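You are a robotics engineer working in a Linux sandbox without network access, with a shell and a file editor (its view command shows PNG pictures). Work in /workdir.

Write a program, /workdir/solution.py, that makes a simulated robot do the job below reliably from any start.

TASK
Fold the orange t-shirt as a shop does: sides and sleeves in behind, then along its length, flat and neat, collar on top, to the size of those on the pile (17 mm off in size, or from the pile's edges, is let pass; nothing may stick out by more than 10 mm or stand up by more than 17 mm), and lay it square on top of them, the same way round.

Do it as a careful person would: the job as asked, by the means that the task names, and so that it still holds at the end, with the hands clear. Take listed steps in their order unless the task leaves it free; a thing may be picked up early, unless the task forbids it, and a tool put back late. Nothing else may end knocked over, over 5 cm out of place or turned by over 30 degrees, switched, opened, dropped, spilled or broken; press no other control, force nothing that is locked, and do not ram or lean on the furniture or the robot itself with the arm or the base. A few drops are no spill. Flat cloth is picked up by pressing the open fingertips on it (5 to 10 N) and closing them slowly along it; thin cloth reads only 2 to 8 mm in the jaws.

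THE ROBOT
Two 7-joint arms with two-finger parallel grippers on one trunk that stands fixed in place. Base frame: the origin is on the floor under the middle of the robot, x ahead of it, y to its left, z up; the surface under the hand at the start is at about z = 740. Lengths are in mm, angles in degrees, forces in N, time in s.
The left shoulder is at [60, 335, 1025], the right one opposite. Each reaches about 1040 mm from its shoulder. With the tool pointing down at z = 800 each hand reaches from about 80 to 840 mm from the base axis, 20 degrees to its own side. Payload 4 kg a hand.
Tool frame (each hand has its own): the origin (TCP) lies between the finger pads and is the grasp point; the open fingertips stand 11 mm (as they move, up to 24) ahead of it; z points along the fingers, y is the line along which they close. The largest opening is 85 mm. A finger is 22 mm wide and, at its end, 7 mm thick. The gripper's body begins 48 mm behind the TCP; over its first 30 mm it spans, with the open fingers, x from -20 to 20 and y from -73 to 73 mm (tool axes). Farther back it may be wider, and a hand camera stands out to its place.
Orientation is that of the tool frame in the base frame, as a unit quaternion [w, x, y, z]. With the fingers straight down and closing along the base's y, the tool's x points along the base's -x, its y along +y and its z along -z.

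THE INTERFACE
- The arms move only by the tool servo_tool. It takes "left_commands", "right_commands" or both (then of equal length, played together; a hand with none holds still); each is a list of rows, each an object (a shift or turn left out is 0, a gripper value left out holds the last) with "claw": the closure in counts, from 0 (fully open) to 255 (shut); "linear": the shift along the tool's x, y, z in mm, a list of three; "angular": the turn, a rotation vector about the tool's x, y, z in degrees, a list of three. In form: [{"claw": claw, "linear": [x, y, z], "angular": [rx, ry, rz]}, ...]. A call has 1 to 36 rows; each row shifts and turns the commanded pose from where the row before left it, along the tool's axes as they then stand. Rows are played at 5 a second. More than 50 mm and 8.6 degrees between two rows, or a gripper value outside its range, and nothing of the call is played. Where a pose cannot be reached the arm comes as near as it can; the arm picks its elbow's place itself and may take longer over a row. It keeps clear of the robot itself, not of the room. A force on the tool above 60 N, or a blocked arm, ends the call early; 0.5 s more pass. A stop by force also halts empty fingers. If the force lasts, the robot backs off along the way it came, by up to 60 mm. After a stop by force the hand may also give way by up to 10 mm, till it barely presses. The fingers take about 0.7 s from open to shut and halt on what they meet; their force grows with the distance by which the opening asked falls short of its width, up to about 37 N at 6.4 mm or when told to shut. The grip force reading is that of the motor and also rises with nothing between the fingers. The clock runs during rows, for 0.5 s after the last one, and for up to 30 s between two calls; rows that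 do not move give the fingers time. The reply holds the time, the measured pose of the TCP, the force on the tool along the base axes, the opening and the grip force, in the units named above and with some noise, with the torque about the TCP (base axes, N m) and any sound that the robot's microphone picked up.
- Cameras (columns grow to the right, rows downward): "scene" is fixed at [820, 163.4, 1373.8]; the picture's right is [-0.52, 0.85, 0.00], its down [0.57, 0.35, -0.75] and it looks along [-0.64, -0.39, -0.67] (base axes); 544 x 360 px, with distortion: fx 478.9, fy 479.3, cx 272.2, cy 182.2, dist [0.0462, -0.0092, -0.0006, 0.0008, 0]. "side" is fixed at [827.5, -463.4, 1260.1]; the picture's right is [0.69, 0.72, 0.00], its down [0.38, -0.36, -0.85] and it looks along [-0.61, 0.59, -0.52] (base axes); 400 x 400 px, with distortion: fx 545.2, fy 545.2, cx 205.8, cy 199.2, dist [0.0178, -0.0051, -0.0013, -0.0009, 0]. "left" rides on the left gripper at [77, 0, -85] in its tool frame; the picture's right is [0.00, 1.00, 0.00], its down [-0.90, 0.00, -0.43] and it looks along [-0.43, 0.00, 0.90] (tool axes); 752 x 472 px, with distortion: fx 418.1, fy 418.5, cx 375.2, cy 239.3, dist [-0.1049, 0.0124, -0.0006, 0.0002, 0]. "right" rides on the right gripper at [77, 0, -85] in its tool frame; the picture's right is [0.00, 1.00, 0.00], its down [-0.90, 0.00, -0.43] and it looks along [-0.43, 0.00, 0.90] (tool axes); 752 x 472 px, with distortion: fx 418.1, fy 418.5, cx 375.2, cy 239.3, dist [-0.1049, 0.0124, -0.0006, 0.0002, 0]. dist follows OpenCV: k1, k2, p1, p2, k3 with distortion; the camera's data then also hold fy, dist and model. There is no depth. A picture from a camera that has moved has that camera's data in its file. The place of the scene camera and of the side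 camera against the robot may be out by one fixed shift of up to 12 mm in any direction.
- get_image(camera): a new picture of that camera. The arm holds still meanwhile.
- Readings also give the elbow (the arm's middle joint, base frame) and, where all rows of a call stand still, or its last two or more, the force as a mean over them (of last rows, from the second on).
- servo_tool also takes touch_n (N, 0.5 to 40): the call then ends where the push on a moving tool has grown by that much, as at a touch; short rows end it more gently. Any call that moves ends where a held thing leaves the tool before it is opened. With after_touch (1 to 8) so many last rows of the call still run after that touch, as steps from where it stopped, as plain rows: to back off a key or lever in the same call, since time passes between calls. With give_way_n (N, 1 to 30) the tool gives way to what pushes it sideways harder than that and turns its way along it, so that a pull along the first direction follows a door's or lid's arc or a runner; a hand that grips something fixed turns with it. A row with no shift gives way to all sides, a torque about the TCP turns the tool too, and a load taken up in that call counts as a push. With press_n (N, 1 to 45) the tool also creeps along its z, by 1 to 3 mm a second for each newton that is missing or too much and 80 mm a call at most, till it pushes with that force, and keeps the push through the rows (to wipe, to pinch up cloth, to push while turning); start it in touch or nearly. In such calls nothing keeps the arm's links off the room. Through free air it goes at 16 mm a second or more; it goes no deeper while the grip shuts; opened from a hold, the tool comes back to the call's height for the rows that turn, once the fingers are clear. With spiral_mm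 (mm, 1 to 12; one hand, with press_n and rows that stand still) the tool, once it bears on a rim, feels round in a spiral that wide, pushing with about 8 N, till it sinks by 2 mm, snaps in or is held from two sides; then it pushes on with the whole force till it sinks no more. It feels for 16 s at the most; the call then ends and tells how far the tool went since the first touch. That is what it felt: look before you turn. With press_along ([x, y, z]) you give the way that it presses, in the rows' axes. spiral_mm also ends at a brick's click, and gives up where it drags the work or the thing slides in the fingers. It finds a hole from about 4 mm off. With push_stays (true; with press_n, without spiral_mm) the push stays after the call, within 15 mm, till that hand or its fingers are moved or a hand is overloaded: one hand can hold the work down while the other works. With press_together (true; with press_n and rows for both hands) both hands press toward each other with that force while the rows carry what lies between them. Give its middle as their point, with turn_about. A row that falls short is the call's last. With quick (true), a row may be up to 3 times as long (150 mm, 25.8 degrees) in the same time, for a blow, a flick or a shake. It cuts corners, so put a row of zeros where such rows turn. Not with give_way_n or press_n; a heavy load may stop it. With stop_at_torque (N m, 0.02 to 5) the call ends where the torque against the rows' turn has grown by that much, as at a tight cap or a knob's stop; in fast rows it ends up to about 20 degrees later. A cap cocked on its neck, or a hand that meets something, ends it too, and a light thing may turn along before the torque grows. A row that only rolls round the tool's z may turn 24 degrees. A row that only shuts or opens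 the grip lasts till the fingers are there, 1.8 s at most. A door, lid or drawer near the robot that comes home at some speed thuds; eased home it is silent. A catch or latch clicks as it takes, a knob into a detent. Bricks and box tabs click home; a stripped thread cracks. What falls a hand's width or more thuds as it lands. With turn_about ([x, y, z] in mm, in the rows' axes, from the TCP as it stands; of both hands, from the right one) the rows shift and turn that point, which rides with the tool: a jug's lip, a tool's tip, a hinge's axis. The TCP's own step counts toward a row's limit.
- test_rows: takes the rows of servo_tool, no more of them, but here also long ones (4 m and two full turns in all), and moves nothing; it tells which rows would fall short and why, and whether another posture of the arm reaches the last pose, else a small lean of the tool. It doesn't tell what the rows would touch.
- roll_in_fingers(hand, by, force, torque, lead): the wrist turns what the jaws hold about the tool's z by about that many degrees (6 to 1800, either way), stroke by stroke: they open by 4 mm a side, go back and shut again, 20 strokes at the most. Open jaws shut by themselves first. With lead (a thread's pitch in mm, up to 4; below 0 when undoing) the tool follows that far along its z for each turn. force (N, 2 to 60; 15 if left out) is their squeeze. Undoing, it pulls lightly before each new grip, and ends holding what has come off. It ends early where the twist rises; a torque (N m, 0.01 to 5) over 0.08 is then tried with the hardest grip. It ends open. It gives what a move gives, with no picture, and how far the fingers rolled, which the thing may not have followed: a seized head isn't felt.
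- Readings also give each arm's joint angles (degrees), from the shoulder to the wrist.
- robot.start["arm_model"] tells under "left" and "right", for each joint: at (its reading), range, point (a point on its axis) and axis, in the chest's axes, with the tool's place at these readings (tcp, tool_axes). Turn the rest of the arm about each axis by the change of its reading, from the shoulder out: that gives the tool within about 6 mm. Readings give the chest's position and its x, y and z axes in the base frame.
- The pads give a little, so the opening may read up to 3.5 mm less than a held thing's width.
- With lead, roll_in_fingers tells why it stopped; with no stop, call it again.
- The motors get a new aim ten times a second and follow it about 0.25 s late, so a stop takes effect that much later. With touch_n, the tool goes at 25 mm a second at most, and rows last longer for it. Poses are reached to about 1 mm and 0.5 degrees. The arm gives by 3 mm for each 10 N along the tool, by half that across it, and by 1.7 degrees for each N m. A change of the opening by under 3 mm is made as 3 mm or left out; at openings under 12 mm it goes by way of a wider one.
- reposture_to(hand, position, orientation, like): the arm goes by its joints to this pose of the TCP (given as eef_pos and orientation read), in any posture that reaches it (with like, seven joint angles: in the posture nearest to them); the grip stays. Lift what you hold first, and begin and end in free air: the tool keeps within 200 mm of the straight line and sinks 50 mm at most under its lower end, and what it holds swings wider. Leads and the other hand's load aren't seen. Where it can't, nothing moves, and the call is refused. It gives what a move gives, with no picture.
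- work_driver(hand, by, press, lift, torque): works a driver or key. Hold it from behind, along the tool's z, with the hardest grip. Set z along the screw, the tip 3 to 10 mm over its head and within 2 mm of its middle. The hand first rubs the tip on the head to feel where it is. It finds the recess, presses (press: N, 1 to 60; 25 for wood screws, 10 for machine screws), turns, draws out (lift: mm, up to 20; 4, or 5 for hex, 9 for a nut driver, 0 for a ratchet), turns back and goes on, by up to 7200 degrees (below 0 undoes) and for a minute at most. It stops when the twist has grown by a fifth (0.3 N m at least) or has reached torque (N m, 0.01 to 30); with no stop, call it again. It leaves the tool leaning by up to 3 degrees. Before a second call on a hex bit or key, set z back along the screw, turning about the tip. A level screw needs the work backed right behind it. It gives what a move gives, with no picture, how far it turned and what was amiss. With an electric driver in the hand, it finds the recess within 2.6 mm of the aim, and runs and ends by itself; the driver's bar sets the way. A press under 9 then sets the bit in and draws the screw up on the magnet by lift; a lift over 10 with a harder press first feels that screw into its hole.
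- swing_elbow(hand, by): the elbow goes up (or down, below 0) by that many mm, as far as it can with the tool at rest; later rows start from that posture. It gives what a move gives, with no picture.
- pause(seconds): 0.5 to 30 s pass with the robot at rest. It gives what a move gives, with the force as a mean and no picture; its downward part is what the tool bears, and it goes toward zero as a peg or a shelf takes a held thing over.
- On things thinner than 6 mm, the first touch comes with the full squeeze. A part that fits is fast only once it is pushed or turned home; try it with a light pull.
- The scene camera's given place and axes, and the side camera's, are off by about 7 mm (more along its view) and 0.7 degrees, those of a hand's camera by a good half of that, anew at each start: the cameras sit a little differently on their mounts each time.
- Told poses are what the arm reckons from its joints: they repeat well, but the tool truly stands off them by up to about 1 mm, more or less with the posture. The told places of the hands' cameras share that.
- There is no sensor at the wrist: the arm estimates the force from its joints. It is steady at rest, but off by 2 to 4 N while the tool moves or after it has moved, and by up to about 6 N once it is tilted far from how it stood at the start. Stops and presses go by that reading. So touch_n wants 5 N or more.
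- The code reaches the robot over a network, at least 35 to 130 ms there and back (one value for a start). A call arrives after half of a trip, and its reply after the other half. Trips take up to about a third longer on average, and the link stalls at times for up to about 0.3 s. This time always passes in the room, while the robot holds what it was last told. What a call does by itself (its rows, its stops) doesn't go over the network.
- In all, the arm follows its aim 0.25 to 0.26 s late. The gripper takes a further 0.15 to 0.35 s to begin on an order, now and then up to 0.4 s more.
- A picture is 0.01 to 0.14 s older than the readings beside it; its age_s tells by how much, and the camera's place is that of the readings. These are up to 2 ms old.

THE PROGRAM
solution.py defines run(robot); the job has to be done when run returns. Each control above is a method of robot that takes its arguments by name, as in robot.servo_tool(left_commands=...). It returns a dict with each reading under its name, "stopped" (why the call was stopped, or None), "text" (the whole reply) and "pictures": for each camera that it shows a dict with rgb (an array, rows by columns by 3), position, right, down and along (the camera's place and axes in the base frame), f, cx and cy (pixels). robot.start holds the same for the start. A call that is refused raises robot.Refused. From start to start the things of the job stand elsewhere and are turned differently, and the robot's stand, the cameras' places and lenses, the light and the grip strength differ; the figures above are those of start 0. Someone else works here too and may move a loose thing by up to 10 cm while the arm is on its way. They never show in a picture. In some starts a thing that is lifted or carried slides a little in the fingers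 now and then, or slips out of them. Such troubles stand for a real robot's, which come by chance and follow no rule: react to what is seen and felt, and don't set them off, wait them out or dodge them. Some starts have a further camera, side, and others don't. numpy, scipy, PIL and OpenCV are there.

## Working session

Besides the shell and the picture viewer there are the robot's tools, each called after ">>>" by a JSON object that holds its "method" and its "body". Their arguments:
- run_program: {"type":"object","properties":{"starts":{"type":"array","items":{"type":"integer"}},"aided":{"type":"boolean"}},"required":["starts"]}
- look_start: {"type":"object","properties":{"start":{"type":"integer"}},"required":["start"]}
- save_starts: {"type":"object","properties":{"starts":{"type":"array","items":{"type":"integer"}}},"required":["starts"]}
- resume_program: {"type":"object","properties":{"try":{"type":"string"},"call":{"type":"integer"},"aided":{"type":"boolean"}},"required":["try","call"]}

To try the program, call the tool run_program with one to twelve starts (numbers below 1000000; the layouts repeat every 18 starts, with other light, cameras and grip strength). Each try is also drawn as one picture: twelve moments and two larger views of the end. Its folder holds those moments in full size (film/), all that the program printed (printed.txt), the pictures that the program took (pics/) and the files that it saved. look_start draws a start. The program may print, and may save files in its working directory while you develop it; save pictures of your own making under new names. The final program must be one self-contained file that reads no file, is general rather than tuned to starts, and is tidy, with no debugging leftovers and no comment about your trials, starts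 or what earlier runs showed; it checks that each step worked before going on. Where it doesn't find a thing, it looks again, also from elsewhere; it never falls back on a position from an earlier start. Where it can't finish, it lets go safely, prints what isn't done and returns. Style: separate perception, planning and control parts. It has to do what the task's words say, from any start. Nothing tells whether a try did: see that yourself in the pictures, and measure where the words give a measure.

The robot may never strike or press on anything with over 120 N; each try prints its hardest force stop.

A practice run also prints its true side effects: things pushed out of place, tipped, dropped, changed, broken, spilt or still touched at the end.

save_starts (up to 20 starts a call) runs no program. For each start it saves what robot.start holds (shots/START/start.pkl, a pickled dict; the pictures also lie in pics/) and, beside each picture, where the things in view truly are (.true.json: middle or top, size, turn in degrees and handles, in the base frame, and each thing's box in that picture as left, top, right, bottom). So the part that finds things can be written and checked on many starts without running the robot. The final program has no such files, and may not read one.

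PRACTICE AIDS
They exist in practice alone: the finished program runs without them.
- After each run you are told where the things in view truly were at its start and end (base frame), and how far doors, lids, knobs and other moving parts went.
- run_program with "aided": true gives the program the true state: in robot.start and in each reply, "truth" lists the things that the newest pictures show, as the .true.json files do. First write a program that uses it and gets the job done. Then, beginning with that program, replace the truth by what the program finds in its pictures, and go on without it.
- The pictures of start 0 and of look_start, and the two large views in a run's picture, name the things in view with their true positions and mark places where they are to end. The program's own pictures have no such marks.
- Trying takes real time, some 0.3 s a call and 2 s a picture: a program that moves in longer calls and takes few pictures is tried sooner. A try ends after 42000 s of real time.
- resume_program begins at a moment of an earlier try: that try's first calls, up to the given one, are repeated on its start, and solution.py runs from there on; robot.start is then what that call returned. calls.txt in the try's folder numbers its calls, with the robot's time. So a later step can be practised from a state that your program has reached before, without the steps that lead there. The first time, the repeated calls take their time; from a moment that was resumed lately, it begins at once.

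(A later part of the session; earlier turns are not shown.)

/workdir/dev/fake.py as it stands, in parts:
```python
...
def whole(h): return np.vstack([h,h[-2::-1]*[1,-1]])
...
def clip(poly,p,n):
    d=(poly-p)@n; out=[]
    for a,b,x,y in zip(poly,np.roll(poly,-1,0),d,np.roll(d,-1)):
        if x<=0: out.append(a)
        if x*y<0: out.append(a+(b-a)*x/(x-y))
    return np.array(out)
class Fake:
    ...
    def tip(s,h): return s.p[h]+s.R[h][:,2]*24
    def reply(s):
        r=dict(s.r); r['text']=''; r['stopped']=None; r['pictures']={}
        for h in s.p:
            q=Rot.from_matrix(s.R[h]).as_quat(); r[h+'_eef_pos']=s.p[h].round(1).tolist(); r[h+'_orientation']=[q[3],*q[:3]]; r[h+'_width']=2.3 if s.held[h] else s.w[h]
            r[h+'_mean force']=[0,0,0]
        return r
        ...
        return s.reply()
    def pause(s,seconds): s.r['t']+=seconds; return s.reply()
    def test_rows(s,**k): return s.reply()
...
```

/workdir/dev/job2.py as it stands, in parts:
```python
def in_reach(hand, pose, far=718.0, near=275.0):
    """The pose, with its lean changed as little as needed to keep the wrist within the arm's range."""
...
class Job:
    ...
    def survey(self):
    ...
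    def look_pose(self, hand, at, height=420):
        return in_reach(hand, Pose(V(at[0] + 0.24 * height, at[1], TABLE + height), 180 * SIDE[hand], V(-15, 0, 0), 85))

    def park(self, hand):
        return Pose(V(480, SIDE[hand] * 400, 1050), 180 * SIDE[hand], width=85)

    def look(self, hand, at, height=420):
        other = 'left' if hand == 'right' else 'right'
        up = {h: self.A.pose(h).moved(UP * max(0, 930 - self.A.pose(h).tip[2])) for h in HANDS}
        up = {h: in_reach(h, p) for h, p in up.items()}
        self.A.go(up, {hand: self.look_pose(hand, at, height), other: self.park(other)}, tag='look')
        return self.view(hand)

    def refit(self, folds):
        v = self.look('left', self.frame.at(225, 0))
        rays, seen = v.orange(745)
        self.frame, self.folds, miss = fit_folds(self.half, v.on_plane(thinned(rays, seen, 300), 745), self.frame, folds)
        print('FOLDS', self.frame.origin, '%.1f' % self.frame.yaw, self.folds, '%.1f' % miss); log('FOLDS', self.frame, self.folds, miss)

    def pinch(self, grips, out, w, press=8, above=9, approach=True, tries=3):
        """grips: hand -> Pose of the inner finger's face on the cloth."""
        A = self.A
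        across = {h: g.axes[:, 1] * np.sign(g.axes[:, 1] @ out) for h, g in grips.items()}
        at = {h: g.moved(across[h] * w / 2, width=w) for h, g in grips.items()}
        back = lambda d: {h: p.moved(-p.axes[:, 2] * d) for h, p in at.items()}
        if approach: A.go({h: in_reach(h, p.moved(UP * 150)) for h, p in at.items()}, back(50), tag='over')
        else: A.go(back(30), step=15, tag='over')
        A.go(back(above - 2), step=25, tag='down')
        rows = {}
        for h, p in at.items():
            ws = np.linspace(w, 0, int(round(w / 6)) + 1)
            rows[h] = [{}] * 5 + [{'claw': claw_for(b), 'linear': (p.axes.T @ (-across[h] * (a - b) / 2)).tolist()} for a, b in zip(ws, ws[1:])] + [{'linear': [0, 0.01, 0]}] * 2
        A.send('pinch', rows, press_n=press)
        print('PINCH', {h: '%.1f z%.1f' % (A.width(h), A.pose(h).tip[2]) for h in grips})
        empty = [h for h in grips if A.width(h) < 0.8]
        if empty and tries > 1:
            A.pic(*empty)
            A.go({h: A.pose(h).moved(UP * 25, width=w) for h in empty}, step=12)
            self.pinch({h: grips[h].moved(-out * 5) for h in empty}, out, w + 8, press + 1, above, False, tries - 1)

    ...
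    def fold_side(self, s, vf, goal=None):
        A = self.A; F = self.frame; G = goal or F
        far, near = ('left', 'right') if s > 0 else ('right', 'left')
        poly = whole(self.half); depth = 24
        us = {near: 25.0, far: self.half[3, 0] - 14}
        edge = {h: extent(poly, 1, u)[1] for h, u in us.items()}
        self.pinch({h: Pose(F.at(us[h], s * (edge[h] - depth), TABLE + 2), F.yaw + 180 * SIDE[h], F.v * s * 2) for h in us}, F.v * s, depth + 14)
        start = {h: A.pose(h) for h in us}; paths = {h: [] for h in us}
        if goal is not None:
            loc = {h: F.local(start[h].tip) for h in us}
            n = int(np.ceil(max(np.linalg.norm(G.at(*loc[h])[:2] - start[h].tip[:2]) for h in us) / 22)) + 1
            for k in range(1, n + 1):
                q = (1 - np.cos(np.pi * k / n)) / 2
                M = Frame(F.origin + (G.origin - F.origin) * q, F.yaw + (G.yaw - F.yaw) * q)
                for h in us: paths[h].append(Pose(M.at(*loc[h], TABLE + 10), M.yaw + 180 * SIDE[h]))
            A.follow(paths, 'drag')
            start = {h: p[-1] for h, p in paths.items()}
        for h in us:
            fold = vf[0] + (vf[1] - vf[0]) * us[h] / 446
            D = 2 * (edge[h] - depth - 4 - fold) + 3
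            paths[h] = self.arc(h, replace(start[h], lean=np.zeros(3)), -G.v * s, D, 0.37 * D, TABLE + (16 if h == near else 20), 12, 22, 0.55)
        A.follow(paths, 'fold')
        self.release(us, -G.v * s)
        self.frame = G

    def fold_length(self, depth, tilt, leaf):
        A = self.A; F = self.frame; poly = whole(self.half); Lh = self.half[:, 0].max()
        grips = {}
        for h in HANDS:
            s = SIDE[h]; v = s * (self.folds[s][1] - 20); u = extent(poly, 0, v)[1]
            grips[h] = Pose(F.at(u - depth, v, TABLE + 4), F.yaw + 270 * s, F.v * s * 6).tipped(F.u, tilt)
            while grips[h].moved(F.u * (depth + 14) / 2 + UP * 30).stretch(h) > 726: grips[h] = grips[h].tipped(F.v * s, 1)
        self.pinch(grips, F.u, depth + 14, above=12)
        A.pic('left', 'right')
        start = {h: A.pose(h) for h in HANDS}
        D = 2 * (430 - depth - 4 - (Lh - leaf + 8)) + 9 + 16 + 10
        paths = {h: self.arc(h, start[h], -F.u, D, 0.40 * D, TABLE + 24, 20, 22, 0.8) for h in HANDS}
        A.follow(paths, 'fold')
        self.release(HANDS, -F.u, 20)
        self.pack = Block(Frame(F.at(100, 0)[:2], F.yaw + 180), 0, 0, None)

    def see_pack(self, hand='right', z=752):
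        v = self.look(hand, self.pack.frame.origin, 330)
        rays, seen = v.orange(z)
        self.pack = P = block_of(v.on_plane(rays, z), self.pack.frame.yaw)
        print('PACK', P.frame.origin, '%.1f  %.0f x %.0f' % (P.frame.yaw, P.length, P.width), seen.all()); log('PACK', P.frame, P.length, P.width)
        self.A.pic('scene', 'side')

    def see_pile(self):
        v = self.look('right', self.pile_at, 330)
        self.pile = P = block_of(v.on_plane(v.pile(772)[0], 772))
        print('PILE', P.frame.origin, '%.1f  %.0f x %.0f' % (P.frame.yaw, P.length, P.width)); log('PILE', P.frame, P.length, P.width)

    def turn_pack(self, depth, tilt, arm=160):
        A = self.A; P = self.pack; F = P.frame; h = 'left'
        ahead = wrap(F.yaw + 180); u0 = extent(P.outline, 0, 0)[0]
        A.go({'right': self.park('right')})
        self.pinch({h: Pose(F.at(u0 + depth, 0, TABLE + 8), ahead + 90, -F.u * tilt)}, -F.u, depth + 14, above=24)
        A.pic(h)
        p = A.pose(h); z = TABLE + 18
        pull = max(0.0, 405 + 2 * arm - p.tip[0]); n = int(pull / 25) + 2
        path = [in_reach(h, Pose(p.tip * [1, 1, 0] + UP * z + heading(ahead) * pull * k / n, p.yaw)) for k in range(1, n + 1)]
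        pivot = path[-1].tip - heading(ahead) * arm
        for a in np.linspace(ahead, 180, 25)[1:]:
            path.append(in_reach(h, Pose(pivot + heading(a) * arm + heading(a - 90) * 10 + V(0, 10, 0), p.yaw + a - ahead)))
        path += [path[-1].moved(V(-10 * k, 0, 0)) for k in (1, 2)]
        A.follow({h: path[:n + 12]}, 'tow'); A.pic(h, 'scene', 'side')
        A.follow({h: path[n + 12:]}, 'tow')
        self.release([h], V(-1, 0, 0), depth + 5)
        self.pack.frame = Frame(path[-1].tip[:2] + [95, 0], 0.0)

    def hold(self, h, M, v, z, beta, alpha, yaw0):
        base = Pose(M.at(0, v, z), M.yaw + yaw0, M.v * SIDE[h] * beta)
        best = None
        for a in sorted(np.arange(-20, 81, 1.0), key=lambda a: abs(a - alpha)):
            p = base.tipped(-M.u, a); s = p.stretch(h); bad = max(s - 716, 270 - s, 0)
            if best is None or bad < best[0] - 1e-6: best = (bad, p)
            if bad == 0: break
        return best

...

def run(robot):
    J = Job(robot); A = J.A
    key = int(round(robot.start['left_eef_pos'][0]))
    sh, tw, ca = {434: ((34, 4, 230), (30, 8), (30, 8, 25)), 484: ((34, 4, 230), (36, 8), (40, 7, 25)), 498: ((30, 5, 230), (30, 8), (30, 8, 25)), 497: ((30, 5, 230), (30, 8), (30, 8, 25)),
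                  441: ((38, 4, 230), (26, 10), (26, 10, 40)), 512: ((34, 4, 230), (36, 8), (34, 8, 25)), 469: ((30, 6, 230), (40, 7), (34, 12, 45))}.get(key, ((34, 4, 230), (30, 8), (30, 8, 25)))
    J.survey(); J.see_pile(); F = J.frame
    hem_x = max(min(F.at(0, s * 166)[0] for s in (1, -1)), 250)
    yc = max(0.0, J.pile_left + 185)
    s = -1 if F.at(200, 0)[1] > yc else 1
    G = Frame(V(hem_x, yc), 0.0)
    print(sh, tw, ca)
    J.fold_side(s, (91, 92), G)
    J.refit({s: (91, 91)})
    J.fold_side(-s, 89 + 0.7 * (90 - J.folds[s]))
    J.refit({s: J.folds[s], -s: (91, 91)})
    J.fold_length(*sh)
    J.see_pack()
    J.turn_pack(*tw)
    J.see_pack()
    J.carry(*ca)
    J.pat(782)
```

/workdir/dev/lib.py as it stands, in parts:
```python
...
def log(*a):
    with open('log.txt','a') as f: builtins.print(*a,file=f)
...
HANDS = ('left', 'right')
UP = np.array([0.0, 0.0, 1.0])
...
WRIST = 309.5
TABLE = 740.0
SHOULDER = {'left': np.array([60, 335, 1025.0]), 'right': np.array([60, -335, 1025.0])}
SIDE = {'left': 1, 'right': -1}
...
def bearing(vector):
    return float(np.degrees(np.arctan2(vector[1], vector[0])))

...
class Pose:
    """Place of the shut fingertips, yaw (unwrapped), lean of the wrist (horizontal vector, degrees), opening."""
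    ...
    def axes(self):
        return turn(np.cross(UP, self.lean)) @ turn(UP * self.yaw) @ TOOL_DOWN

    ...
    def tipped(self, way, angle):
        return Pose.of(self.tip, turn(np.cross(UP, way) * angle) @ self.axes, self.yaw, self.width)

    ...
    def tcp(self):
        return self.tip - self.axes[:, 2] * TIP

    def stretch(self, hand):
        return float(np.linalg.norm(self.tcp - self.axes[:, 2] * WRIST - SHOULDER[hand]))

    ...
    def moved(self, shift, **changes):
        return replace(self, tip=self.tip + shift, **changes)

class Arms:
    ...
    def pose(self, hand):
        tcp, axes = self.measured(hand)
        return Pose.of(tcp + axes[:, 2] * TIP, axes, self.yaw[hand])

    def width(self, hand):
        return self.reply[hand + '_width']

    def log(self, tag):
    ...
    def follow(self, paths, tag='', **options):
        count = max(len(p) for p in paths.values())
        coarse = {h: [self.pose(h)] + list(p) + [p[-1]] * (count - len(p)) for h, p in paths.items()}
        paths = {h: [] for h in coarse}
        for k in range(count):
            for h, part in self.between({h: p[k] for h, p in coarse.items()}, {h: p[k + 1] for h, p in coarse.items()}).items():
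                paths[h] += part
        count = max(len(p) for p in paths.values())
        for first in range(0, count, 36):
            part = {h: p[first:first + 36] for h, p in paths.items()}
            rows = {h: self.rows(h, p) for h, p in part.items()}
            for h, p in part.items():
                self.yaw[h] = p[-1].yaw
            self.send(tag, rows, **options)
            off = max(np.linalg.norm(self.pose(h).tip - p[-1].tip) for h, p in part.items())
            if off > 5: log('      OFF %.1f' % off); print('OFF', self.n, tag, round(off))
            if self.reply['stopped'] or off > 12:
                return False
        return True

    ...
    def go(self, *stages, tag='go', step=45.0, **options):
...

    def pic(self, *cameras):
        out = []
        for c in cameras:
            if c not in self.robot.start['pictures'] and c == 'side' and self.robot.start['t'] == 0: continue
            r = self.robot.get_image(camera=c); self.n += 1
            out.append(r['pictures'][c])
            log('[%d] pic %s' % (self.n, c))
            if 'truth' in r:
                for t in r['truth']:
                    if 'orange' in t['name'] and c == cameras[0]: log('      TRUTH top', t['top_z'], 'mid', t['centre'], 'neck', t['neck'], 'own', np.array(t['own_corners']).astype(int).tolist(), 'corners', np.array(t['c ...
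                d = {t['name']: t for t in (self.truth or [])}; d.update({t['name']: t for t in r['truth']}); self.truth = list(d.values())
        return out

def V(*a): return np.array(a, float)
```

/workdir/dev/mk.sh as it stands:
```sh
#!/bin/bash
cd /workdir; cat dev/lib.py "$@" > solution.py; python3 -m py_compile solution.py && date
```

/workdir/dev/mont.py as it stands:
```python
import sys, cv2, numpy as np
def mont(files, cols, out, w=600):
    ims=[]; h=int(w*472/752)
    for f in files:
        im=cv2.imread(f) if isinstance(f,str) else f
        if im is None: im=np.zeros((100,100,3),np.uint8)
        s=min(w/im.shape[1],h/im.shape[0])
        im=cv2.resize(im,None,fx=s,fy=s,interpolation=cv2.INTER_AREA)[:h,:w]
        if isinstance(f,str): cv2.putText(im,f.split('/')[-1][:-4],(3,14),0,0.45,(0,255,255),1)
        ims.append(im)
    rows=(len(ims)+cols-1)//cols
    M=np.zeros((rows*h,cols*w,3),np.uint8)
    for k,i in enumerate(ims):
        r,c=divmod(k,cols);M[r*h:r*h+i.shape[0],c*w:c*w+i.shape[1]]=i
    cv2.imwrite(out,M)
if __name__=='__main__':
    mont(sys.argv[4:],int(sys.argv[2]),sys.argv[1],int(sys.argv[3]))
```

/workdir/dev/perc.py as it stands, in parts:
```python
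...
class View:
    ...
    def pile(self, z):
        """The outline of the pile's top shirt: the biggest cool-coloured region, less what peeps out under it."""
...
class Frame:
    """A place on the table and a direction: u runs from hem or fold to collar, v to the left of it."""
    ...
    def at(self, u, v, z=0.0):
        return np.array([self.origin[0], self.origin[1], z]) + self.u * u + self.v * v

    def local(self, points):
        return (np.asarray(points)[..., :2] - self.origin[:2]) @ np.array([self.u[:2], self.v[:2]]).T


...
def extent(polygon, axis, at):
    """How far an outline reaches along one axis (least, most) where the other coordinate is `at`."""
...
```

```bash
cd /workdir; show(){ awk -v n="$2" '/^\[/{p=($1=="["n"]")} p' runs/006_start$1/log.txt | cut -c1-330; }; show 11 33; show 11 36; show 11 38; show 11 39; show 11 70; show 11 74;  show 3 12; show 7 43; show 7 64; show 7 68; show 13 32
```

```text
[33] release t=65.2 real=772 stop=None
      left [287.9  68.6 853. ] yaw 270 lean [-17.8   6. ] F [1.3, 0.2, -0.4] w 19.5 g 0.0 [94, 14, 40, 136, 7, 18, -153]
      right [287.3 -67.1 851.6] yaw -270 lean [-17.7  -6.3] F [-2.2, -1.2, -2.2] w 19.5 g 0.1 [93, 15, 39, 136, 6, 17, -151]
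[36] pic scene
      TRUTH top 779.0 mid [399.0, 2.0, 752.0] neck [289.0, 6.0, 750.0] own [[304, -39, 749], [302, 26, 750], [378, -55, 749], [379, 48, 752]] corners [[300, 91, 754], [298, -92, 753], [493, -87, 763], [496, 89, 747]]
[38] go t=71.8 real=790 stop=None
      left [ 477.7  400.6 1051. ] yaw 180 lean [-0.1  0.1] F [0.2, 0.3, -0.3] w 84.8 g 0.0 [121, -43, 84, 85, 44, 98, -32]
      right [ 478.5 -401.3 1049.1] yaw -180 lean [-0.1 -0.1] F [-2.1, -0.2, -0.1] w 84.8 g 0.1 [17, 17, 37, 84, -10, 82, 20]
[39] over t=74.8 real=794 stop=None
      left [487.5  48.3 910.8] yaw 101 lean [7. 0.] F [0.2, -0.3, -0.3] w 44.7 g 0.0 [175, -65, 91, 76, 58, 96, 6]
      right [ 478.3 -401.3 1049.2] yaw -180 lean [-0.2  0.1] F [-2.8, -1.7, -0.4] w 84.8 g 0.1 [17, 17, 37, 84, -10, 82, 20]
      TEXT left hand out of reach, approached as far as the arm can: row 11 (row 11: joint 1 at its end (1 is at the shoulder); short by 11.0 mm and 2.0 degrees)
      OFF 124.1
[70] lift t=116.6 real=1077 stop=None
      left [ 446.6   59.6 1008.9] yaw 88 lean [ 0.3 18.1] F [-1.1, -0.4, -0.9] w 2.9 g 18.8 [158, -62, 68, 93, 57, 90, 10]
      right [ 443.2  -71.9 1009.7] yaw -272 lean [ 0.1 -5.8] F [-3.1, -0.6, -0.6] w 2.9 g 8.4 [60, 23, 45, 86, -22, 76, -105]
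[74] carry t=119.5 real=1179 stop=None
      left [ 500.5  -49.7 1008.2] yaw 88 lean [ 0.8 18.3] F [-0.7, -1.8, -0.7] w 2.9 g 19.1 [175, -57, 88, 72, 53, 84, 21]
      right [ 504.  -210.3 1008.6] yaw -273 lean [-0.6 -6.2] F [-4.2, 0.5, -0.4] w 2.9 g 8.0 [41, 24, 46, 86, -24, 78, -86]
      TEXT left hand out of reach, approached as far as the arm can: row 8 (row 8: joint 1 at its end (1 is at the shoulder); short by 33.0 mm and 1.0 degrees)
      OFF 405.0
[12] over t=15.4 real=33 stop=None
      left [ 404.7 -151.9  894.8] yaw 202 lean [ 0.6 -1.8] F [0.9, 0.1, -0.2] w 38.4 g 0.1 [46, 47, -19, 60, 15, 76, -86]
      right [ 713.7 -132.7  890.8] yaw -157 lean [ 0.8 -1.8] F [0.0, -0.5, -0.6] w 38.1 g 0.0 [10, 64, -30, 28, 24, 92, -1]
      TEXT left hand out of reach, approached as far as the arm can: row 14 (row 14: the arm would meet the other arm; short by 16.0 mm and 1.0 degrees)
      OFF 104.9
[43] tow t=87.8 real=1013 stop=None
      left [651.7  92.4 756.6] yaw 97 lean [ 0.6 -0. ] F [0.0, -0.5, 0.0] w 4.4 g 39.4 [176, -84, 92, 60, 83, 91, 28]
      right [ 478.8 -399.  1048.4] yaw -180 lean [-0. -0.] F [-1.3, 2.0, 0.1] w 85.1 g 0.0 [23, 18, 46, 84, -13, 83, 23]
      TEXT left hand out of reach, approached as far as the arm can: row 11 (row 11: joint 1 at its end (1 is at the shoulder); short by 22.0 mm and 0.0 degrees)
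      OFF 180.9
[64] carry t=115.9 real=1471 stop=None
      left [ 531.8  -29.3 1013.4] yaw 80 lean [ 3.2 18. ] F [0.2, -0.2, -0.6] w 4.4 g 40.0 [175, -56, 95, 64, 46, 86, 38]
      right [ 506.7 -180.3 1012.5] yaw -280 lean [-1.2 -5.8] F [0.0, 2.4, 0.3] w 3.6 g 40.0 [51, 27, 58, 84, -29, 81, -91]
      TEXT left hand out of reach, approached as far as the arm can: row 7 (row 7: joint 1 at its end (1 is at the shoulder); short by 13.0 mm and 0.0 degrees)
      OFF 149.6
[68] lay t=116.9 real=1490 stop=None
      left [ 530.5  -33.2 1013. ] yaw 80 lean [ 3.3 18.4] F [0.4, -5.4, -1.3] w 4.4 g 39.5 [176, -57, 93, 64, 48, 87, 37]
      right [ 503.5 -208.3 1000.9] yaw -278 lean [-1.5 -6.3] F [1.7, 6.6, 0.9] w 3.6 g 39.2 [48, 26, 57, 88, -29, 78, -86]
      TEXT left hand out of reach, approached as far as the arm can: row 1 (row 1: joint 1 at its end (1 is at the shoulder); short by 37.0 mm and 1.0 degrees)
      OFF 357.0
[32] fold t=60.4 real=851 stop=stopped in row 4 (right hand): the held thing left the tool; the commanded pose is now the measured one
      left [635.4  70.8 799.1] yaw 269 lean [4.1 5.8] F [0.7, -0.7, 0.0] w 4.0 g 35.3 [16, 57, -12, 57, 3, 68, -113]
      right [640.4 -60.5 798.6] yaw -271 lean [ 4.1 -5.9] F [0.6, 0.1, 0.3] w 0.0 g 22.6 [16, 59, -14, 53, 6, 70, -116]
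      TEXT stopped in row 4 (right hand): the held thing left the tool; the commanded pose is now the measured one
      OFF 332.8
```

```bash
cd /workdir; cat > dev/cm.py <<'E'
"""cm.py RUN cols width from [to] : montage of a run's pictures from a number on, cropped round the orange cloth"""
import sys,glob; sys.path.insert(0,'/workdir/dev')
from mont import mont
import cv2, numpy as np
def crop(f,W=530,label=None):
    im=cv2.imread(f); b,g,r=np.moveaxis(cv2.GaussianBlur(im,(0,0),1).astype(float),2,0); m=((r>1.68*g+3)&(g>b*1.15)&(r>70)).astype(np.uint8); m=cv2.morphologyEx(m,cv2.MORPH_OPEN,np.ones((5,5),np.uint8))
    n,l,s,c=cv2.connectedComponentsWithStats(m)
    if n<2 or s[1:,4].max()<500: return None
    k=1+np.argmax(s[1:,4]); x,y=s[k,0]+s[k,2]/2,s[k,1]+s[k,3]/2; w=min(max(s[k,2]*0.72,s[k,3]*1.05,90),im.shape[1]/2,im.shape[0]/1.26)
    x0=int(np.clip(x-w,0,im.shape[1]-2*w)); y0=int(np.clip(y-w*0.63,0,im.shape[0]-1.26*w)); im=cv2.resize(im[y0:y0+int(w*1.26),x0:x0+int(2*w)],(W,int(W*0.628)),interpolation=cv2.INTER_CUBIC)
    cv2.putText(im,label or f.split('start')[-1].replace('/pics/',' ')[:-4],(3,14),0,0.5,(0,255,255),1); return im
if __name__=='__main__':
    run,cols,W,a=sys.argv[1],int(sys.argv[2]),int(sys.argv[3]),int(sys.argv[4]); b=int(sys.argv[5]) if len(sys.argv)>5 else 9999
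    fs=[f for f in sorted(glob.glob(f'/workdir/runs/{run}/pics/*.png')) if a<=int(f.split('/')[-1][:3])<=b]
    mont([i for i in (crop(f,W) for f in fs) if i is not None],cols,'/workdir/view/a.png',W)
E
python3 dev/cm.py 006_start16 4 390 36; grep TRUTH runs/006_start16/log.txt | uniq | tail -14 | cut -c12-
```

```text
 top 751.0 mid [545.0, 121.0, 742.0] neck [747.0, 134.0, 742.0] own [[324, -58, 742], [304, 274, 742], [642, 379, 743], [675, -123, 743]] corners [[304, 274, 742], [324, -58, 742], [675, -123, 743], [642, 379, 743]]
 top 761.0 mid [533.0, 34.0, 744.0] neck [735.0, 1.0, 742.0] own [[308, -41, 750], [303, 169, 742], [648, 254, 743], [637, 62, 761]] corners [[303, 169, 742], [304, -94, 753], [731, -81, 745], [648, 254, 743]]
 top 763.0 mid [529.0, 2.0, 747.0] neck [731.0, 7.0, 742.0] own [[306, -43, 750], [307, 20, 754], [641, -56, 762], [631, 41, 758]] corners [[298, 83, 753], [302, -96, 753], [730, -75, 745], [728, 88, 748]]
 top 764.0 mid [534.0, 2.0, 746.0] neck [722.0, 5.0, 743.0] own [[311, -43, 750], [313, 23, 753], [646, -56, 760], [634, 42, 758]] corners [[304, 87, 753], [307, -96, 754], [722, -58, 741], [723, 68, 741]]
 top 776.0 mid [410.0, -1.0, 752.0] neck [301.0, -5.0, 750.0] own [[307, -44, 750], [309, 25, 750], [402, -67, 749], [400, 38, 753]] corners [[302, 91, 751], [304, -99, 751], [504, -90, 757], [504, 87, 757]]
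 top 775.0 mid [406.0, -2.0, 752.0] neck [301.0, -5.0, 750.0] own [[304, -45, 750], [307, 25, 751], [400, -68, 749], [398, 37, 754]] corners [[300, 91, 751], [301, -100, 751], [503, -79, 761], [502, 71, 761]]
 top 778.0 mid [576.0, 105.0, 752.0] neck [582.0, -1.0, 749.0] own [[623, 2, 750], [553, 2, 750], [642, 100, 749], [538, 96, 754]] corners [[495, 198, 763], [487, -6, 751], [677, 1, 752], [651, 203, 764]]
 top 776.0 mid [455.0, 27.0, 752.0] neck [562.0, 32.0, 749.0] own [[560, 73, 750], [560, 3, 750], [462, 93, 749], [465, -11, 754]] corners [[358, 109, 757], [361, -55, 759], [567, -63, 751], [562, 128, 752]]
 top 774.0 mid [460.0, 26.0, 751.0] neck [565.0, 33.0, 750.0] own [[563, 73, 750], [564, 3, 750], [466, 91, 749], [470, -12, 754]] corners [[385, 111, 743], [377, -54, 750], [571, -64, 751], [563, 128, 752]]
 top 1020.0 mid [506.0, 23.0, 911.0] neck [524.0, 36.0, 817.0] own [[498, 63, 803], [494, -26, 782], [499, 54, 855], [519, -25, 891]] corners [[471, -59, 786], [528, -72, 824], [555, 102, 839], [492, 107, 945]]
 top 972.0 mid [701.0, -414.0, 865.0] neck [735.0, -404.0, 778.0] own [[711, -383, 759], [689, -475, 744], [703, -392, 800], [691, -442, 834]] corners [[632, -470, 741], [684, -515, 781], [798, -377, 811], [719, -330, 965]]
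 top 814.0 mid [559.0, -364.0, 792.0] neck [651.0, -385.0, 790.0] own [[666, -376, 788], [642, -470, 766], [626, -370, 789], [574, -407, 793]] corners [[445, -399, 801], [624, -495, 762], [696, -314, 783], [497, -247, 803]]
 top 815.0 mid [559.0, -363.0, 793.0] neck [650.0, -385.0, 790.0] own [[666, -376, 788], [642, -469, 766], [625, -370, 789], [574, -407, 793]] corners [[440, -399, 797], [624, -494, 762], [696, -314, 782], [496, -245, 798]]
 top 814.0 mid [559.0, -363.0, 792.0] neck [650.0, -385.0, 790.0] own [[666, -376, 788], [642, -469, 766], [625, -370, 789], [574, -407, 793]] corners [[439, -399, 795], [624, -494, 762], [696, -314, 782], [495, -244, 797]]
```

View /workdir/view/a.png

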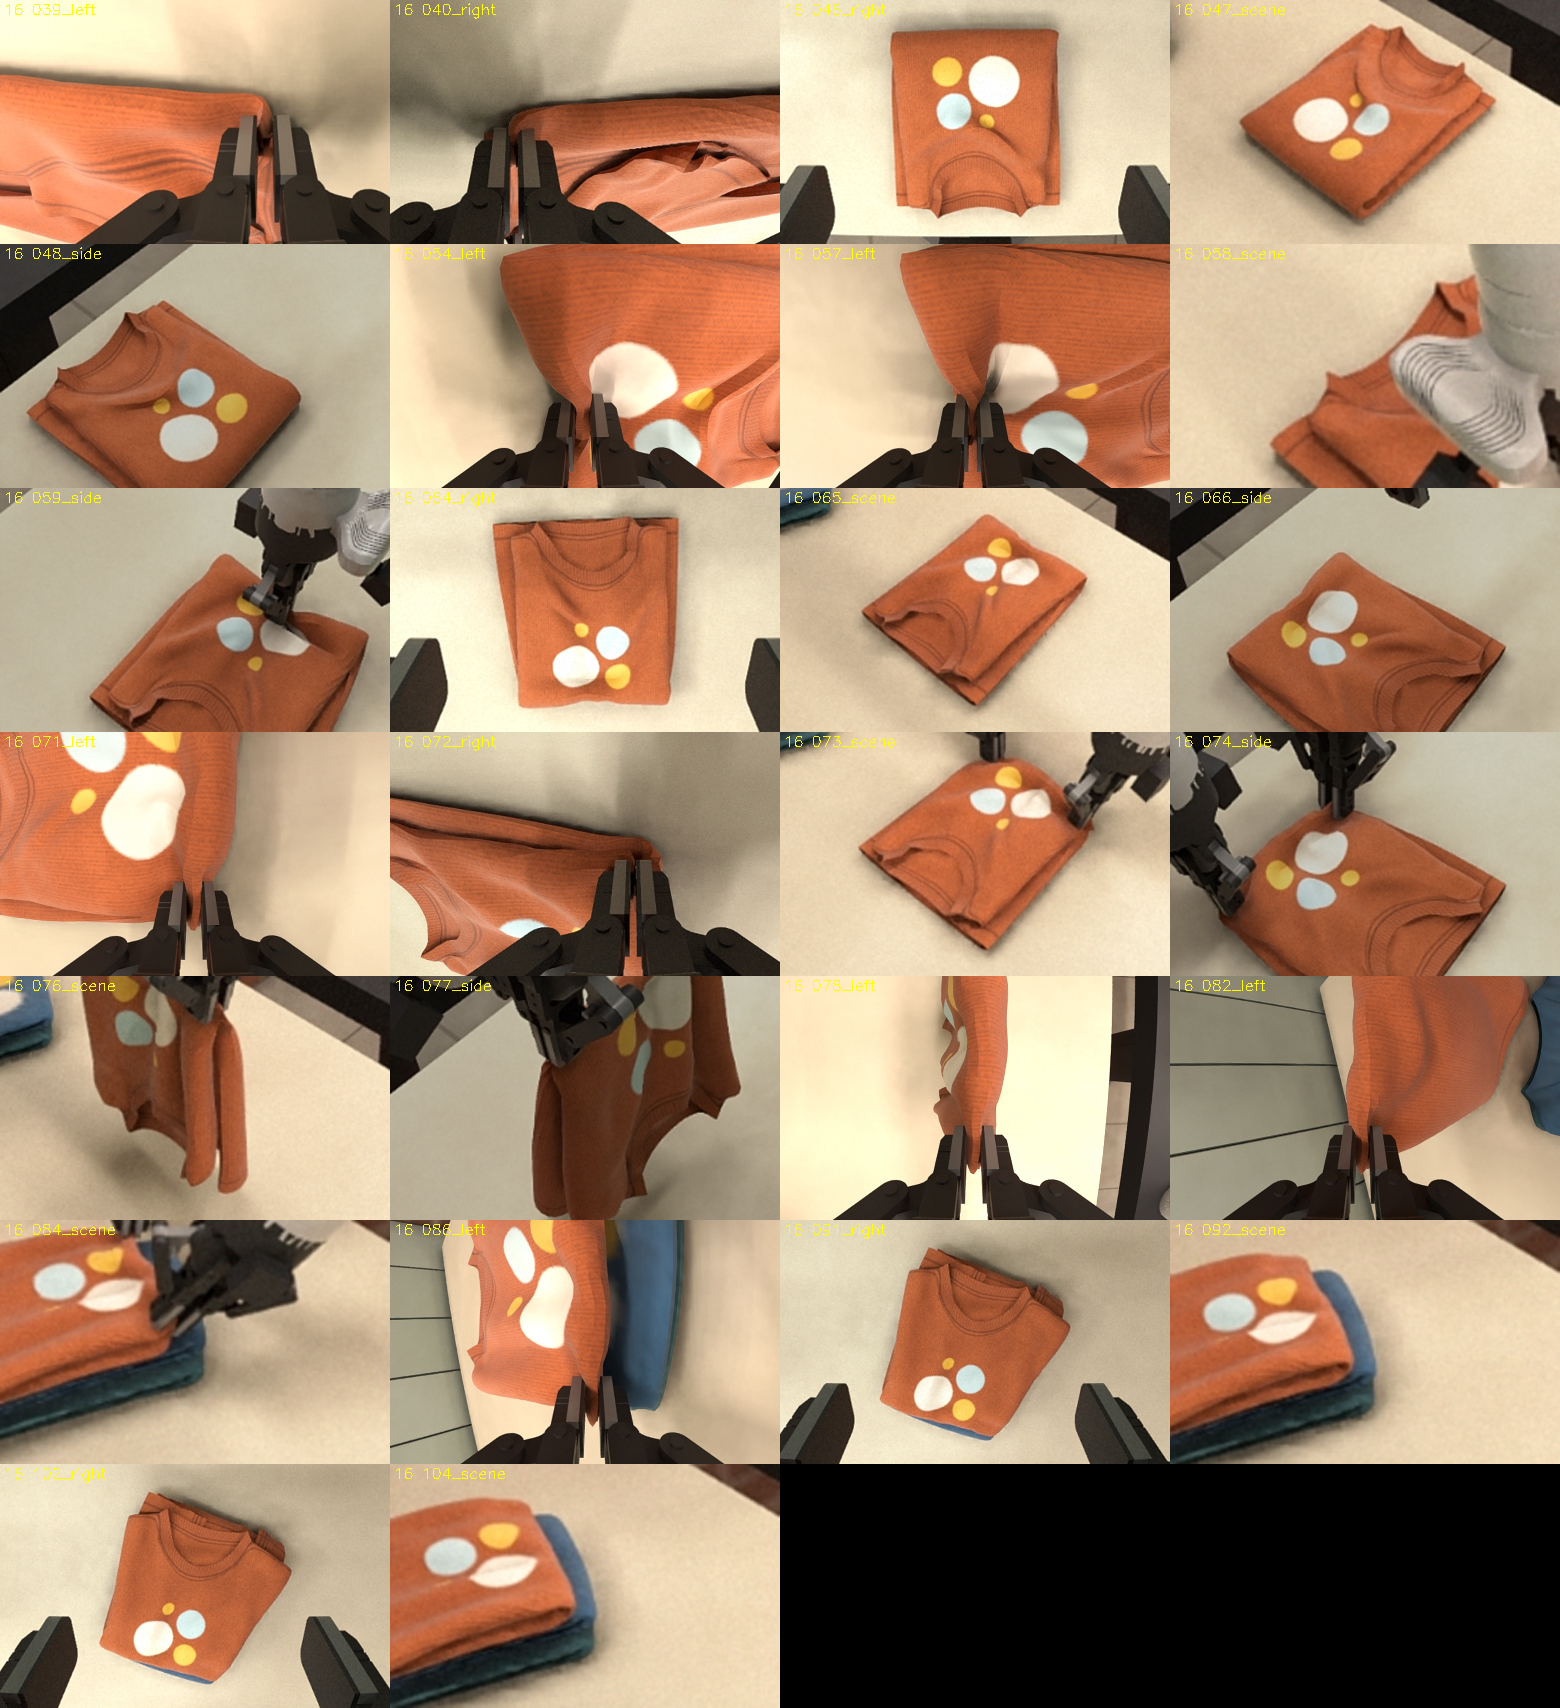

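```bash
cd /workdir; python3 - <<'E'
import sys,glob; sys.path.insert(0,'dev')
from cm import crop; from mont import mont
def nth(s,cam,lo):
    return [f for f in sorted(glob.glob(f'runs/006_start{s}/pics/*_{cam}.png')) if int(f.split('/')[-1][:3])>=lo][0]
fs=[nth(13,'left',38),nth(13,'right',38),nth(13,'right',43),nth(7,'right',43),nth(11,'right',43),nth(3,'right',43),nth(0,'right',43),nth(7,'right',58)]
mont([crop(f,390) for f in fs],4,'view/a.png',390)
E
```

```text
(no output)
```

View /workdir/view/a.png

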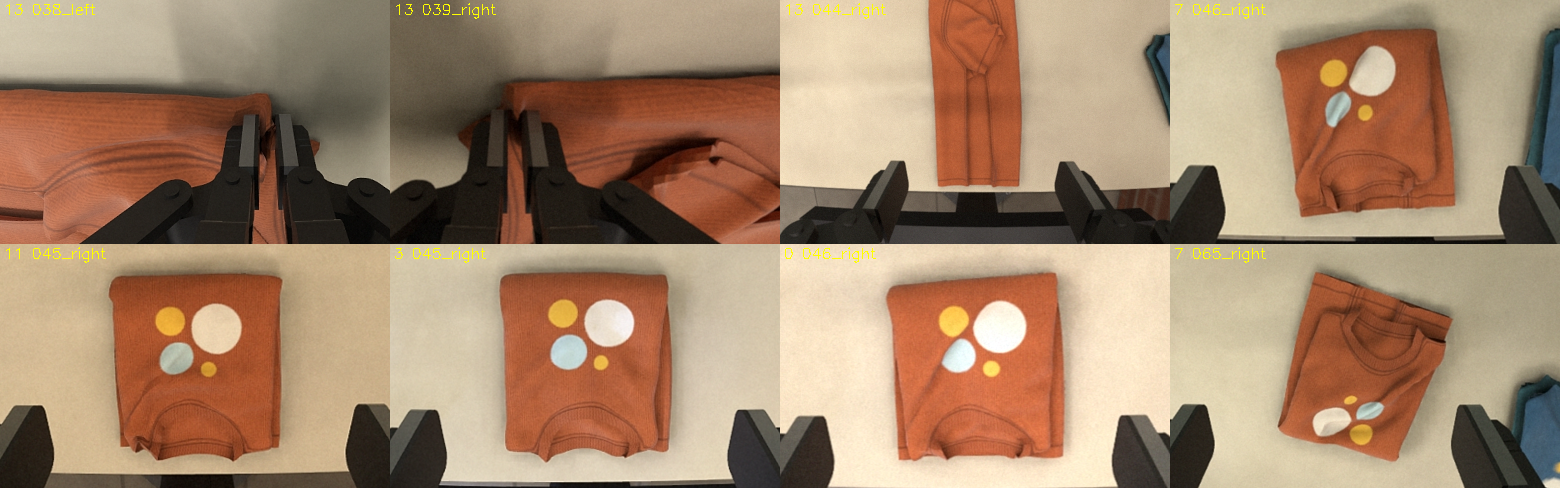

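```bash
cd /workdir; python3 - <<'E'
import sys,glob,cv2; sys.path.insert(0,'dev')
from mont import mont
def nth(s,cam,lo):
    return [f for f in sorted(glob.glob(f'runs/006_start{s}/pics/*_{cam}.png')) if int(f.split('/')[-1][:3])>=lo][0]
def crop(f):
    im=cv2.imread(f)[190:472,150:600].copy(); cv2.putText(im,f[14:-4],(3,14),0,0.55,(0,255,255),1); return im
mont([crop(nth(s,c,37)) for s in (7,11,3,0) for c in ('left','right')],4,'view/a.png',390)
E
for s in 7 11 3 0 16; do echo -n "$s: "; grep -A2 "pinch t=\|fold t=\|drag t=" runs/006_start$s/log.txt | grep -o "^\[[0-9]*\] [a-z]*\| w [0-9.]*" | head -21| tr '\n' ' ' | sed 's/ w //g'; echo; done
```

```text
7: [14] pinch 2.1 2.9 [15] drag 2.1 2.9 [16] fold 2.1 2.9 [22] pinch 2.9 3.6 [23] fold 2.9 3.2 [29] pinch 6.8 2.1 [32] fold 4.0 2.1 
11: [14] pinch 2.9 3.9 [15] drag 2.9 3.9 [16] fold 2.3 3.6 [22] pinch 3.6 2.3 [23] fold 3.6 2.3 [29] pinch 3.9 3.6 [32] fold 3.6 3.6 
3: [14] pinch 3.1 2.8 [15] drag 3.1 2.8 [16] fold 3.1 2.8 [22] pinch 3.6 2.5 [23] fold 3.6 2.5 [29] pinch 2.0 3.6 [32] fold 2.0 3.6 
0: [14] pinch 4.0 2.4 [15] drag 4.0 2.4 [16] fold 3.6 2.4 [22] pinch 1.9 2.9 [23] fold 1.9 2.9 [29] pinch 5.2 4.8 [32] fold 4.8 4.3 
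16: [14] pinch 2.0 2.8 [15] drag 2.0 2.8 [16] fold 2.4 2.8 [22] pinch 2.8 2.4 [23] fold 2.8 2.4 [29] pinch 6.4 3.2 [32] fold 3.2 2.8 
```

View /workdir/view/a.png

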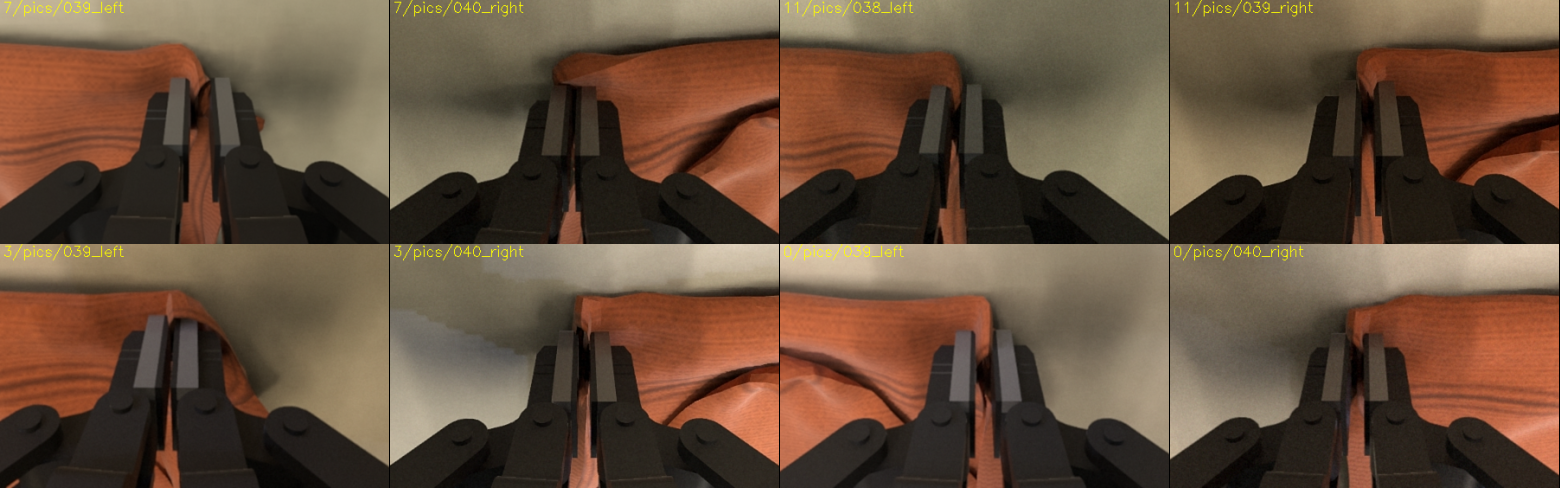

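```bash
cd /workdir; python3 - <<'E'
s=open('dev/lib.py').read()
s=s.replace('''    def pic(self, *cameras):''','''    def reposture(self, hand, pose):
        wrist = pose.tcp - pose.axes[:, 2] * WRIST - SHOULDER[hand]
        side, way = SIDE[hand], bearing(wrist)
        x, y, z, w = Rotation.from_matrix(pose.axes).as_quat()
        like = [-side * way, 25, 0, 80, 0, 75, 180 - side * (pose.yaw - way)]
        self.reply = self.robot.reposture_to(hand=hand, position=pose.tcp.tolist(), orientation=[w, x, y, z], like=like)
        self.yaw[hand] = pose.yaw; self.sunk[hand] = 0; self.n += 1
        self.log('reposture')

    def pic(self, *cameras):''')
s=s.replace('''            if self.reply['stopped'] or off > 12:
                return False''','''            if self.reply['stopped']: print('STOP', self.n, tag, self.reply['stopped'][:70])
            if self.reply['stopped'] or off > 12:
                return False''')
open('dev/lib.py','w').write(s)
f=open('dev/fake.py').read()
f=f.replace("    def pause(s","    def reposture_to(s,hand,position,orientation,like=None):\n        json.dumps([position,orientation,like]); s.p[hand]=np.array(position); s.R[hand]=Rot.from_quat([*orientation[1:],orientation[0]]).as_matrix(); s.r['t']+=3; s.calls+=1; return s.reply()\n    def pause(s")
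open('dev/fake.py','w').write(f)

j=open('dev/job2.py').read()
j=j.replace('''        self.A.go(up, {hand: self.look_pose(hand, at, height), other: self.park(other)}, tag='look')
''','''        if any(self.A.pose(h).tip[2] < 920 for h in HANDS): self.A.go(up)
        for h in HANDS:
            q = self.A.reply[h + '_joint angles']
            if abs(q[2]) > 35 or q[1] < 5: self.A.reposture(h, self.park(h))
        self.A.go({hand: self.look_pose(hand, at, height), other: self.park(other)}, tag='look')
''')
j=j.replace('''        if approach: A.go({h: in_reach(h, p.moved(UP * 150)) for h, p in at.items()}, back(50), tag='over')
''','''        if approach:
            if not A.go({h: in_reach(h, p.moved(UP * 150)) for h, p in at.items()}, back(50), tag='over'): A.go(back(50), tag='over')
''')
j=j.replace("poly = whole(self.half); depth = 24","poly = whole(self.half); depth = 26").replace("F.v * s * 2) for h in us}","F.v * s * 1) for h in us}")
j=j.replace("D = 2 * (edge[h] - depth - 4 - fold) + 3","D = 2 * (edge[h] - depth - 4 - fold) + (5 if h == near else -6)")
j=j.replace("grips[h].moved(F.u * (depth + 14) / 2","grips[h].moved(F.u * (depth + 20) / 2").replace("self.pinch(grips, F.u, depth + 14, above=12)","self.pinch(grips, F.u, depth + 20, press=9, above=12)")
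j=j.replace("+ 9 + 16 + 10","+ 9 + 16 + 30")
j=j.replace("A.go({'right': self.park('right')})\n        self.pinch({h: Pose(F.at(u0","A.go({'right': self.park('right')})\n        self.pinch({h: Pose(F.at(u0")
j=j.replace("A.follow({h: path[:n + 12]}, 'tow'); A.pic(h, 'scene', 'side')\n        A.follow({h: path[n + 12:]}, 'tow')","A.follow({h: path}, 'tow')").replace("above=24)\n        A.pic(h)\n","above=24)\n")
# pinch and release with a direction for each hand
j=j.replace('''        across = {h: g.axes[:, 1] * np.sign(g.axes[:, 1] @ out) for h, g in grips.items()}''','''        outs = out if isinstance(out, dict) else {h: out for h in grips}
        across = {h: g.axes[:, 1] * np.sign(g.axes[:, 1] @ outs[h]) for h, g in grips.items()}''').replace("grips[h].moved(-out * 5)","grips[h].moved(-outs[h] * 5)")
a=j.index("    def hold(self"); b=j.index("def run(robot)")
j=j[:a]+'''    def hold(self, h, M, v, z, beta, alpha):
        base = Pose(M.at(0, v, z), M.yaw + 180 * SIDE[h], -M.u * beta)
        best = None
        for a in sorted(np.arange(-10, 56, 1.0), key=lambda a: abs(a - alpha)):
            p = base.tipped(M.v * SIDE[h], a); s = p.stretch(h); bad = max(s - 716, 270 - s, 0)
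            if best is None or bad < best[0] - 1e-6: best = (bad, p)
            if bad == 0: break
        return best

    def carry(self, depth, tilt, alpha, sag, du, rise=110):
        A = self.A; P = self.pack; F = P.frame; T = self.pile.frame; top = 782
        end = Frame(T.at(du, 0)[:2], T.yaw); half = P.width / 2 - depth
        beta = {'right': 0, 'left': next((b for b in range(0, 40, 2) if all(self.hold('left', end, half - s / 2, z, b, alpha)[0] == 0 for s, z in ((sag, top + rise), (0, top + 10)))), 40)}
        edges = dict(zip(('right', 'left'), extent(P.outline, 1, du)))
        print('BETA', beta['left'], np.round(list(edges.values())))
        grips = {h: self.hold(h, Frame(F.at(du + beta[h] / 5, 0)[:2], F.yaw), edges[h] - SIDE[h] * depth, TABLE + 9 + 0.18 * beta[h], beta[h], tilt)[1] for h in HANDS}
        self.pinch(grips, {h: F.v * SIDE[h] for h in HANDS}, depth + 14, press=9, above=20)
        A.pic('left', 'right', 'scene', 'side')
        loc = {h: F.local(A.pose(h).tip) for h in HANDS}
        def stage(M, z, floor):
            q = np.clip((z - floor - 10) / 45, 0, 1)
            return {h: self.hold(h, Frame(M.at(loc[h][0], 0)[:2], M.yaw), loc[h][1] - SIDE[h] * sag / 2 * q, z, beta[h], tilt + (alpha - tilt) * (q if floor == TABLE else 1))[1] for h in HANDS}
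        A.go(*[stage(F, z, TABLE) for z in np.linspace(750, top + rise, 11)[1:]], tag='lift'); A.pic('scene', 'side', 'left', 'right')
        n = int(np.linalg.norm(T.origin - F.origin) / 25) + 2
        over = [Frame(F.origin + (T.origin - F.origin) * q, F.yaw + (T.yaw - F.yaw) * q) for q in (1 - np.cos(np.linspace(0, np.pi, n + 1)[1:])) / 2]
        A.go(*[stage(M, top + rise, TABLE) for M in over], tag='carry'); A.pic('scene', 'side')
        A.go(*[stage(T, z, top) for z in np.linspace(top + rise, top + 11, 11)[1:]], tag='lay'); A.pic('scene', 'side', 'left', 'right')
        print('WIDTHS', A.width('left'), A.width('right'))
        A.follow({h: [in_reach(h, A.pose(h).moved(T.v * SIDE[h] * a + UP * b, width=22)) for a, b in [(0, 2), (0, 4), (0, 6), (10, 10), (24, 18), (40, 45), (40, 90)]] for h in HANDS}, 'release')
        self.pack.frame = T
        A.go({'left': Pose(V(420, 0, 980), 180)})
        self.see_pack('right', 792)

def run(robot):
    J = Job(robot); A = J.A
    key = int(round(robot.start['left_eef_pos'][0]))
    sh, tw, ca = {434: ((36, 3.5, 230), (36, 7), (32, 9, 30, 25, 0)), 484: ((36, 3.5, 230), (32, 7), (32, 9, 20, 0, 0)), 498: ((36, 3.5, 230), (36, 7), (38, 8, 35, 40, 0)), 497: ((36, 3.5, 230), (36, 7), (38, 8, 35, 40, 0)),
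                  441: ((40, 3, 230), (36, 7), (32, 9, 35, 25, 15)), 512: ((40, 3, 230), (36, 7), (38, 8, 30, 15, 15)), 469: ((36, 3, 230), (40, 6), (26, 10, 35, 45, 8))}.get(key, ((36, 3.5, 230), (36, 7), (32, 9, 30, 25, 0)))
    J.survey(); J.see_pile(); F = J.frame
    hem_x = max(min(F.at(0, s * 166)[0] for s in (1, -1)), 290)
    yc = max(0.0, J.pile_left + 185)
    s = -1 if F.at(200, 0)[1] > yc else 1
    G = Frame(V(hem_x, yc), 0.0)
    print(sh, tw, ca)
    J.fold_side(s, (90, 90), G)
    J.refit({s: (91, 91)})
    J.fold_side(-s, 90 + 0.7 * (90 - J.folds[s]))
    J.refit({s: J.folds[s], -s: (91, 91)})
    J.fold_length(*sh)
    J.see_pack()
    J.turn_pack(*tw)
    J.see_pack()
    J.carry(*ca)
'''
open('dev/job3.py','w').write(j)
E
dev/mk.sh dev/perc.py dev/job3.py; python3 dev/fake.py 11 3 7 0 13 16 2>&1 | grep -v "^PINCH\|^FOLDS\|^PILE\|^PACK\|^WID" | head -40
```

```text
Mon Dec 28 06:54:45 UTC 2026
== start 11
(36, 3.5, 230) (36, 7) (32, 9, 30, 25, 0)
BETA 0 [-94.  94.]
FAKE end: on pile frame [-124.9  -95.5] [123.6  96.2] t=143 calls=91
== start 3
(36, 3.5, 230) (32, 7) (32, 9, 20, 0, 0)
BETA 0 [-94.  94.]
FAKE end: on pile frame [-124.7  -96. ] [124.   95.7] t=144 calls=91
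== start 7
(36, 3.5, 230) (36, 7) (38, 8, 35, 40, 0)
BETA 0 [-94.  94.]
FAKE end: on pile frame [-124.9  -96.1] [124.2  95.6] t=127 calls=85
== start 0
(40, 3, 230) (36, 7) (32, 9, 35, 25, 15)
BETA 20 [-95.  95.]
FAKE end: on pile frame [-124.8  -96.4] [124.2  95.3] t=129 calls=85
== start 13
(40, 3, 230) (36, 7) (38, 8, 30, 15, 15)
BETA 0 [-95.  94.]
FAKE end: on pile frame [-123.2  -96.2] [124.6  95.5] t=129 calls=85
== start 16
(36, 3, 230) (40, 6) (26, 10, 35, 45, 8)
BETA 4 [-94.  95.]
FAKE end: on pile frame [-124.7  -96.3] [123.6  95.4] t=127 calls=85
```

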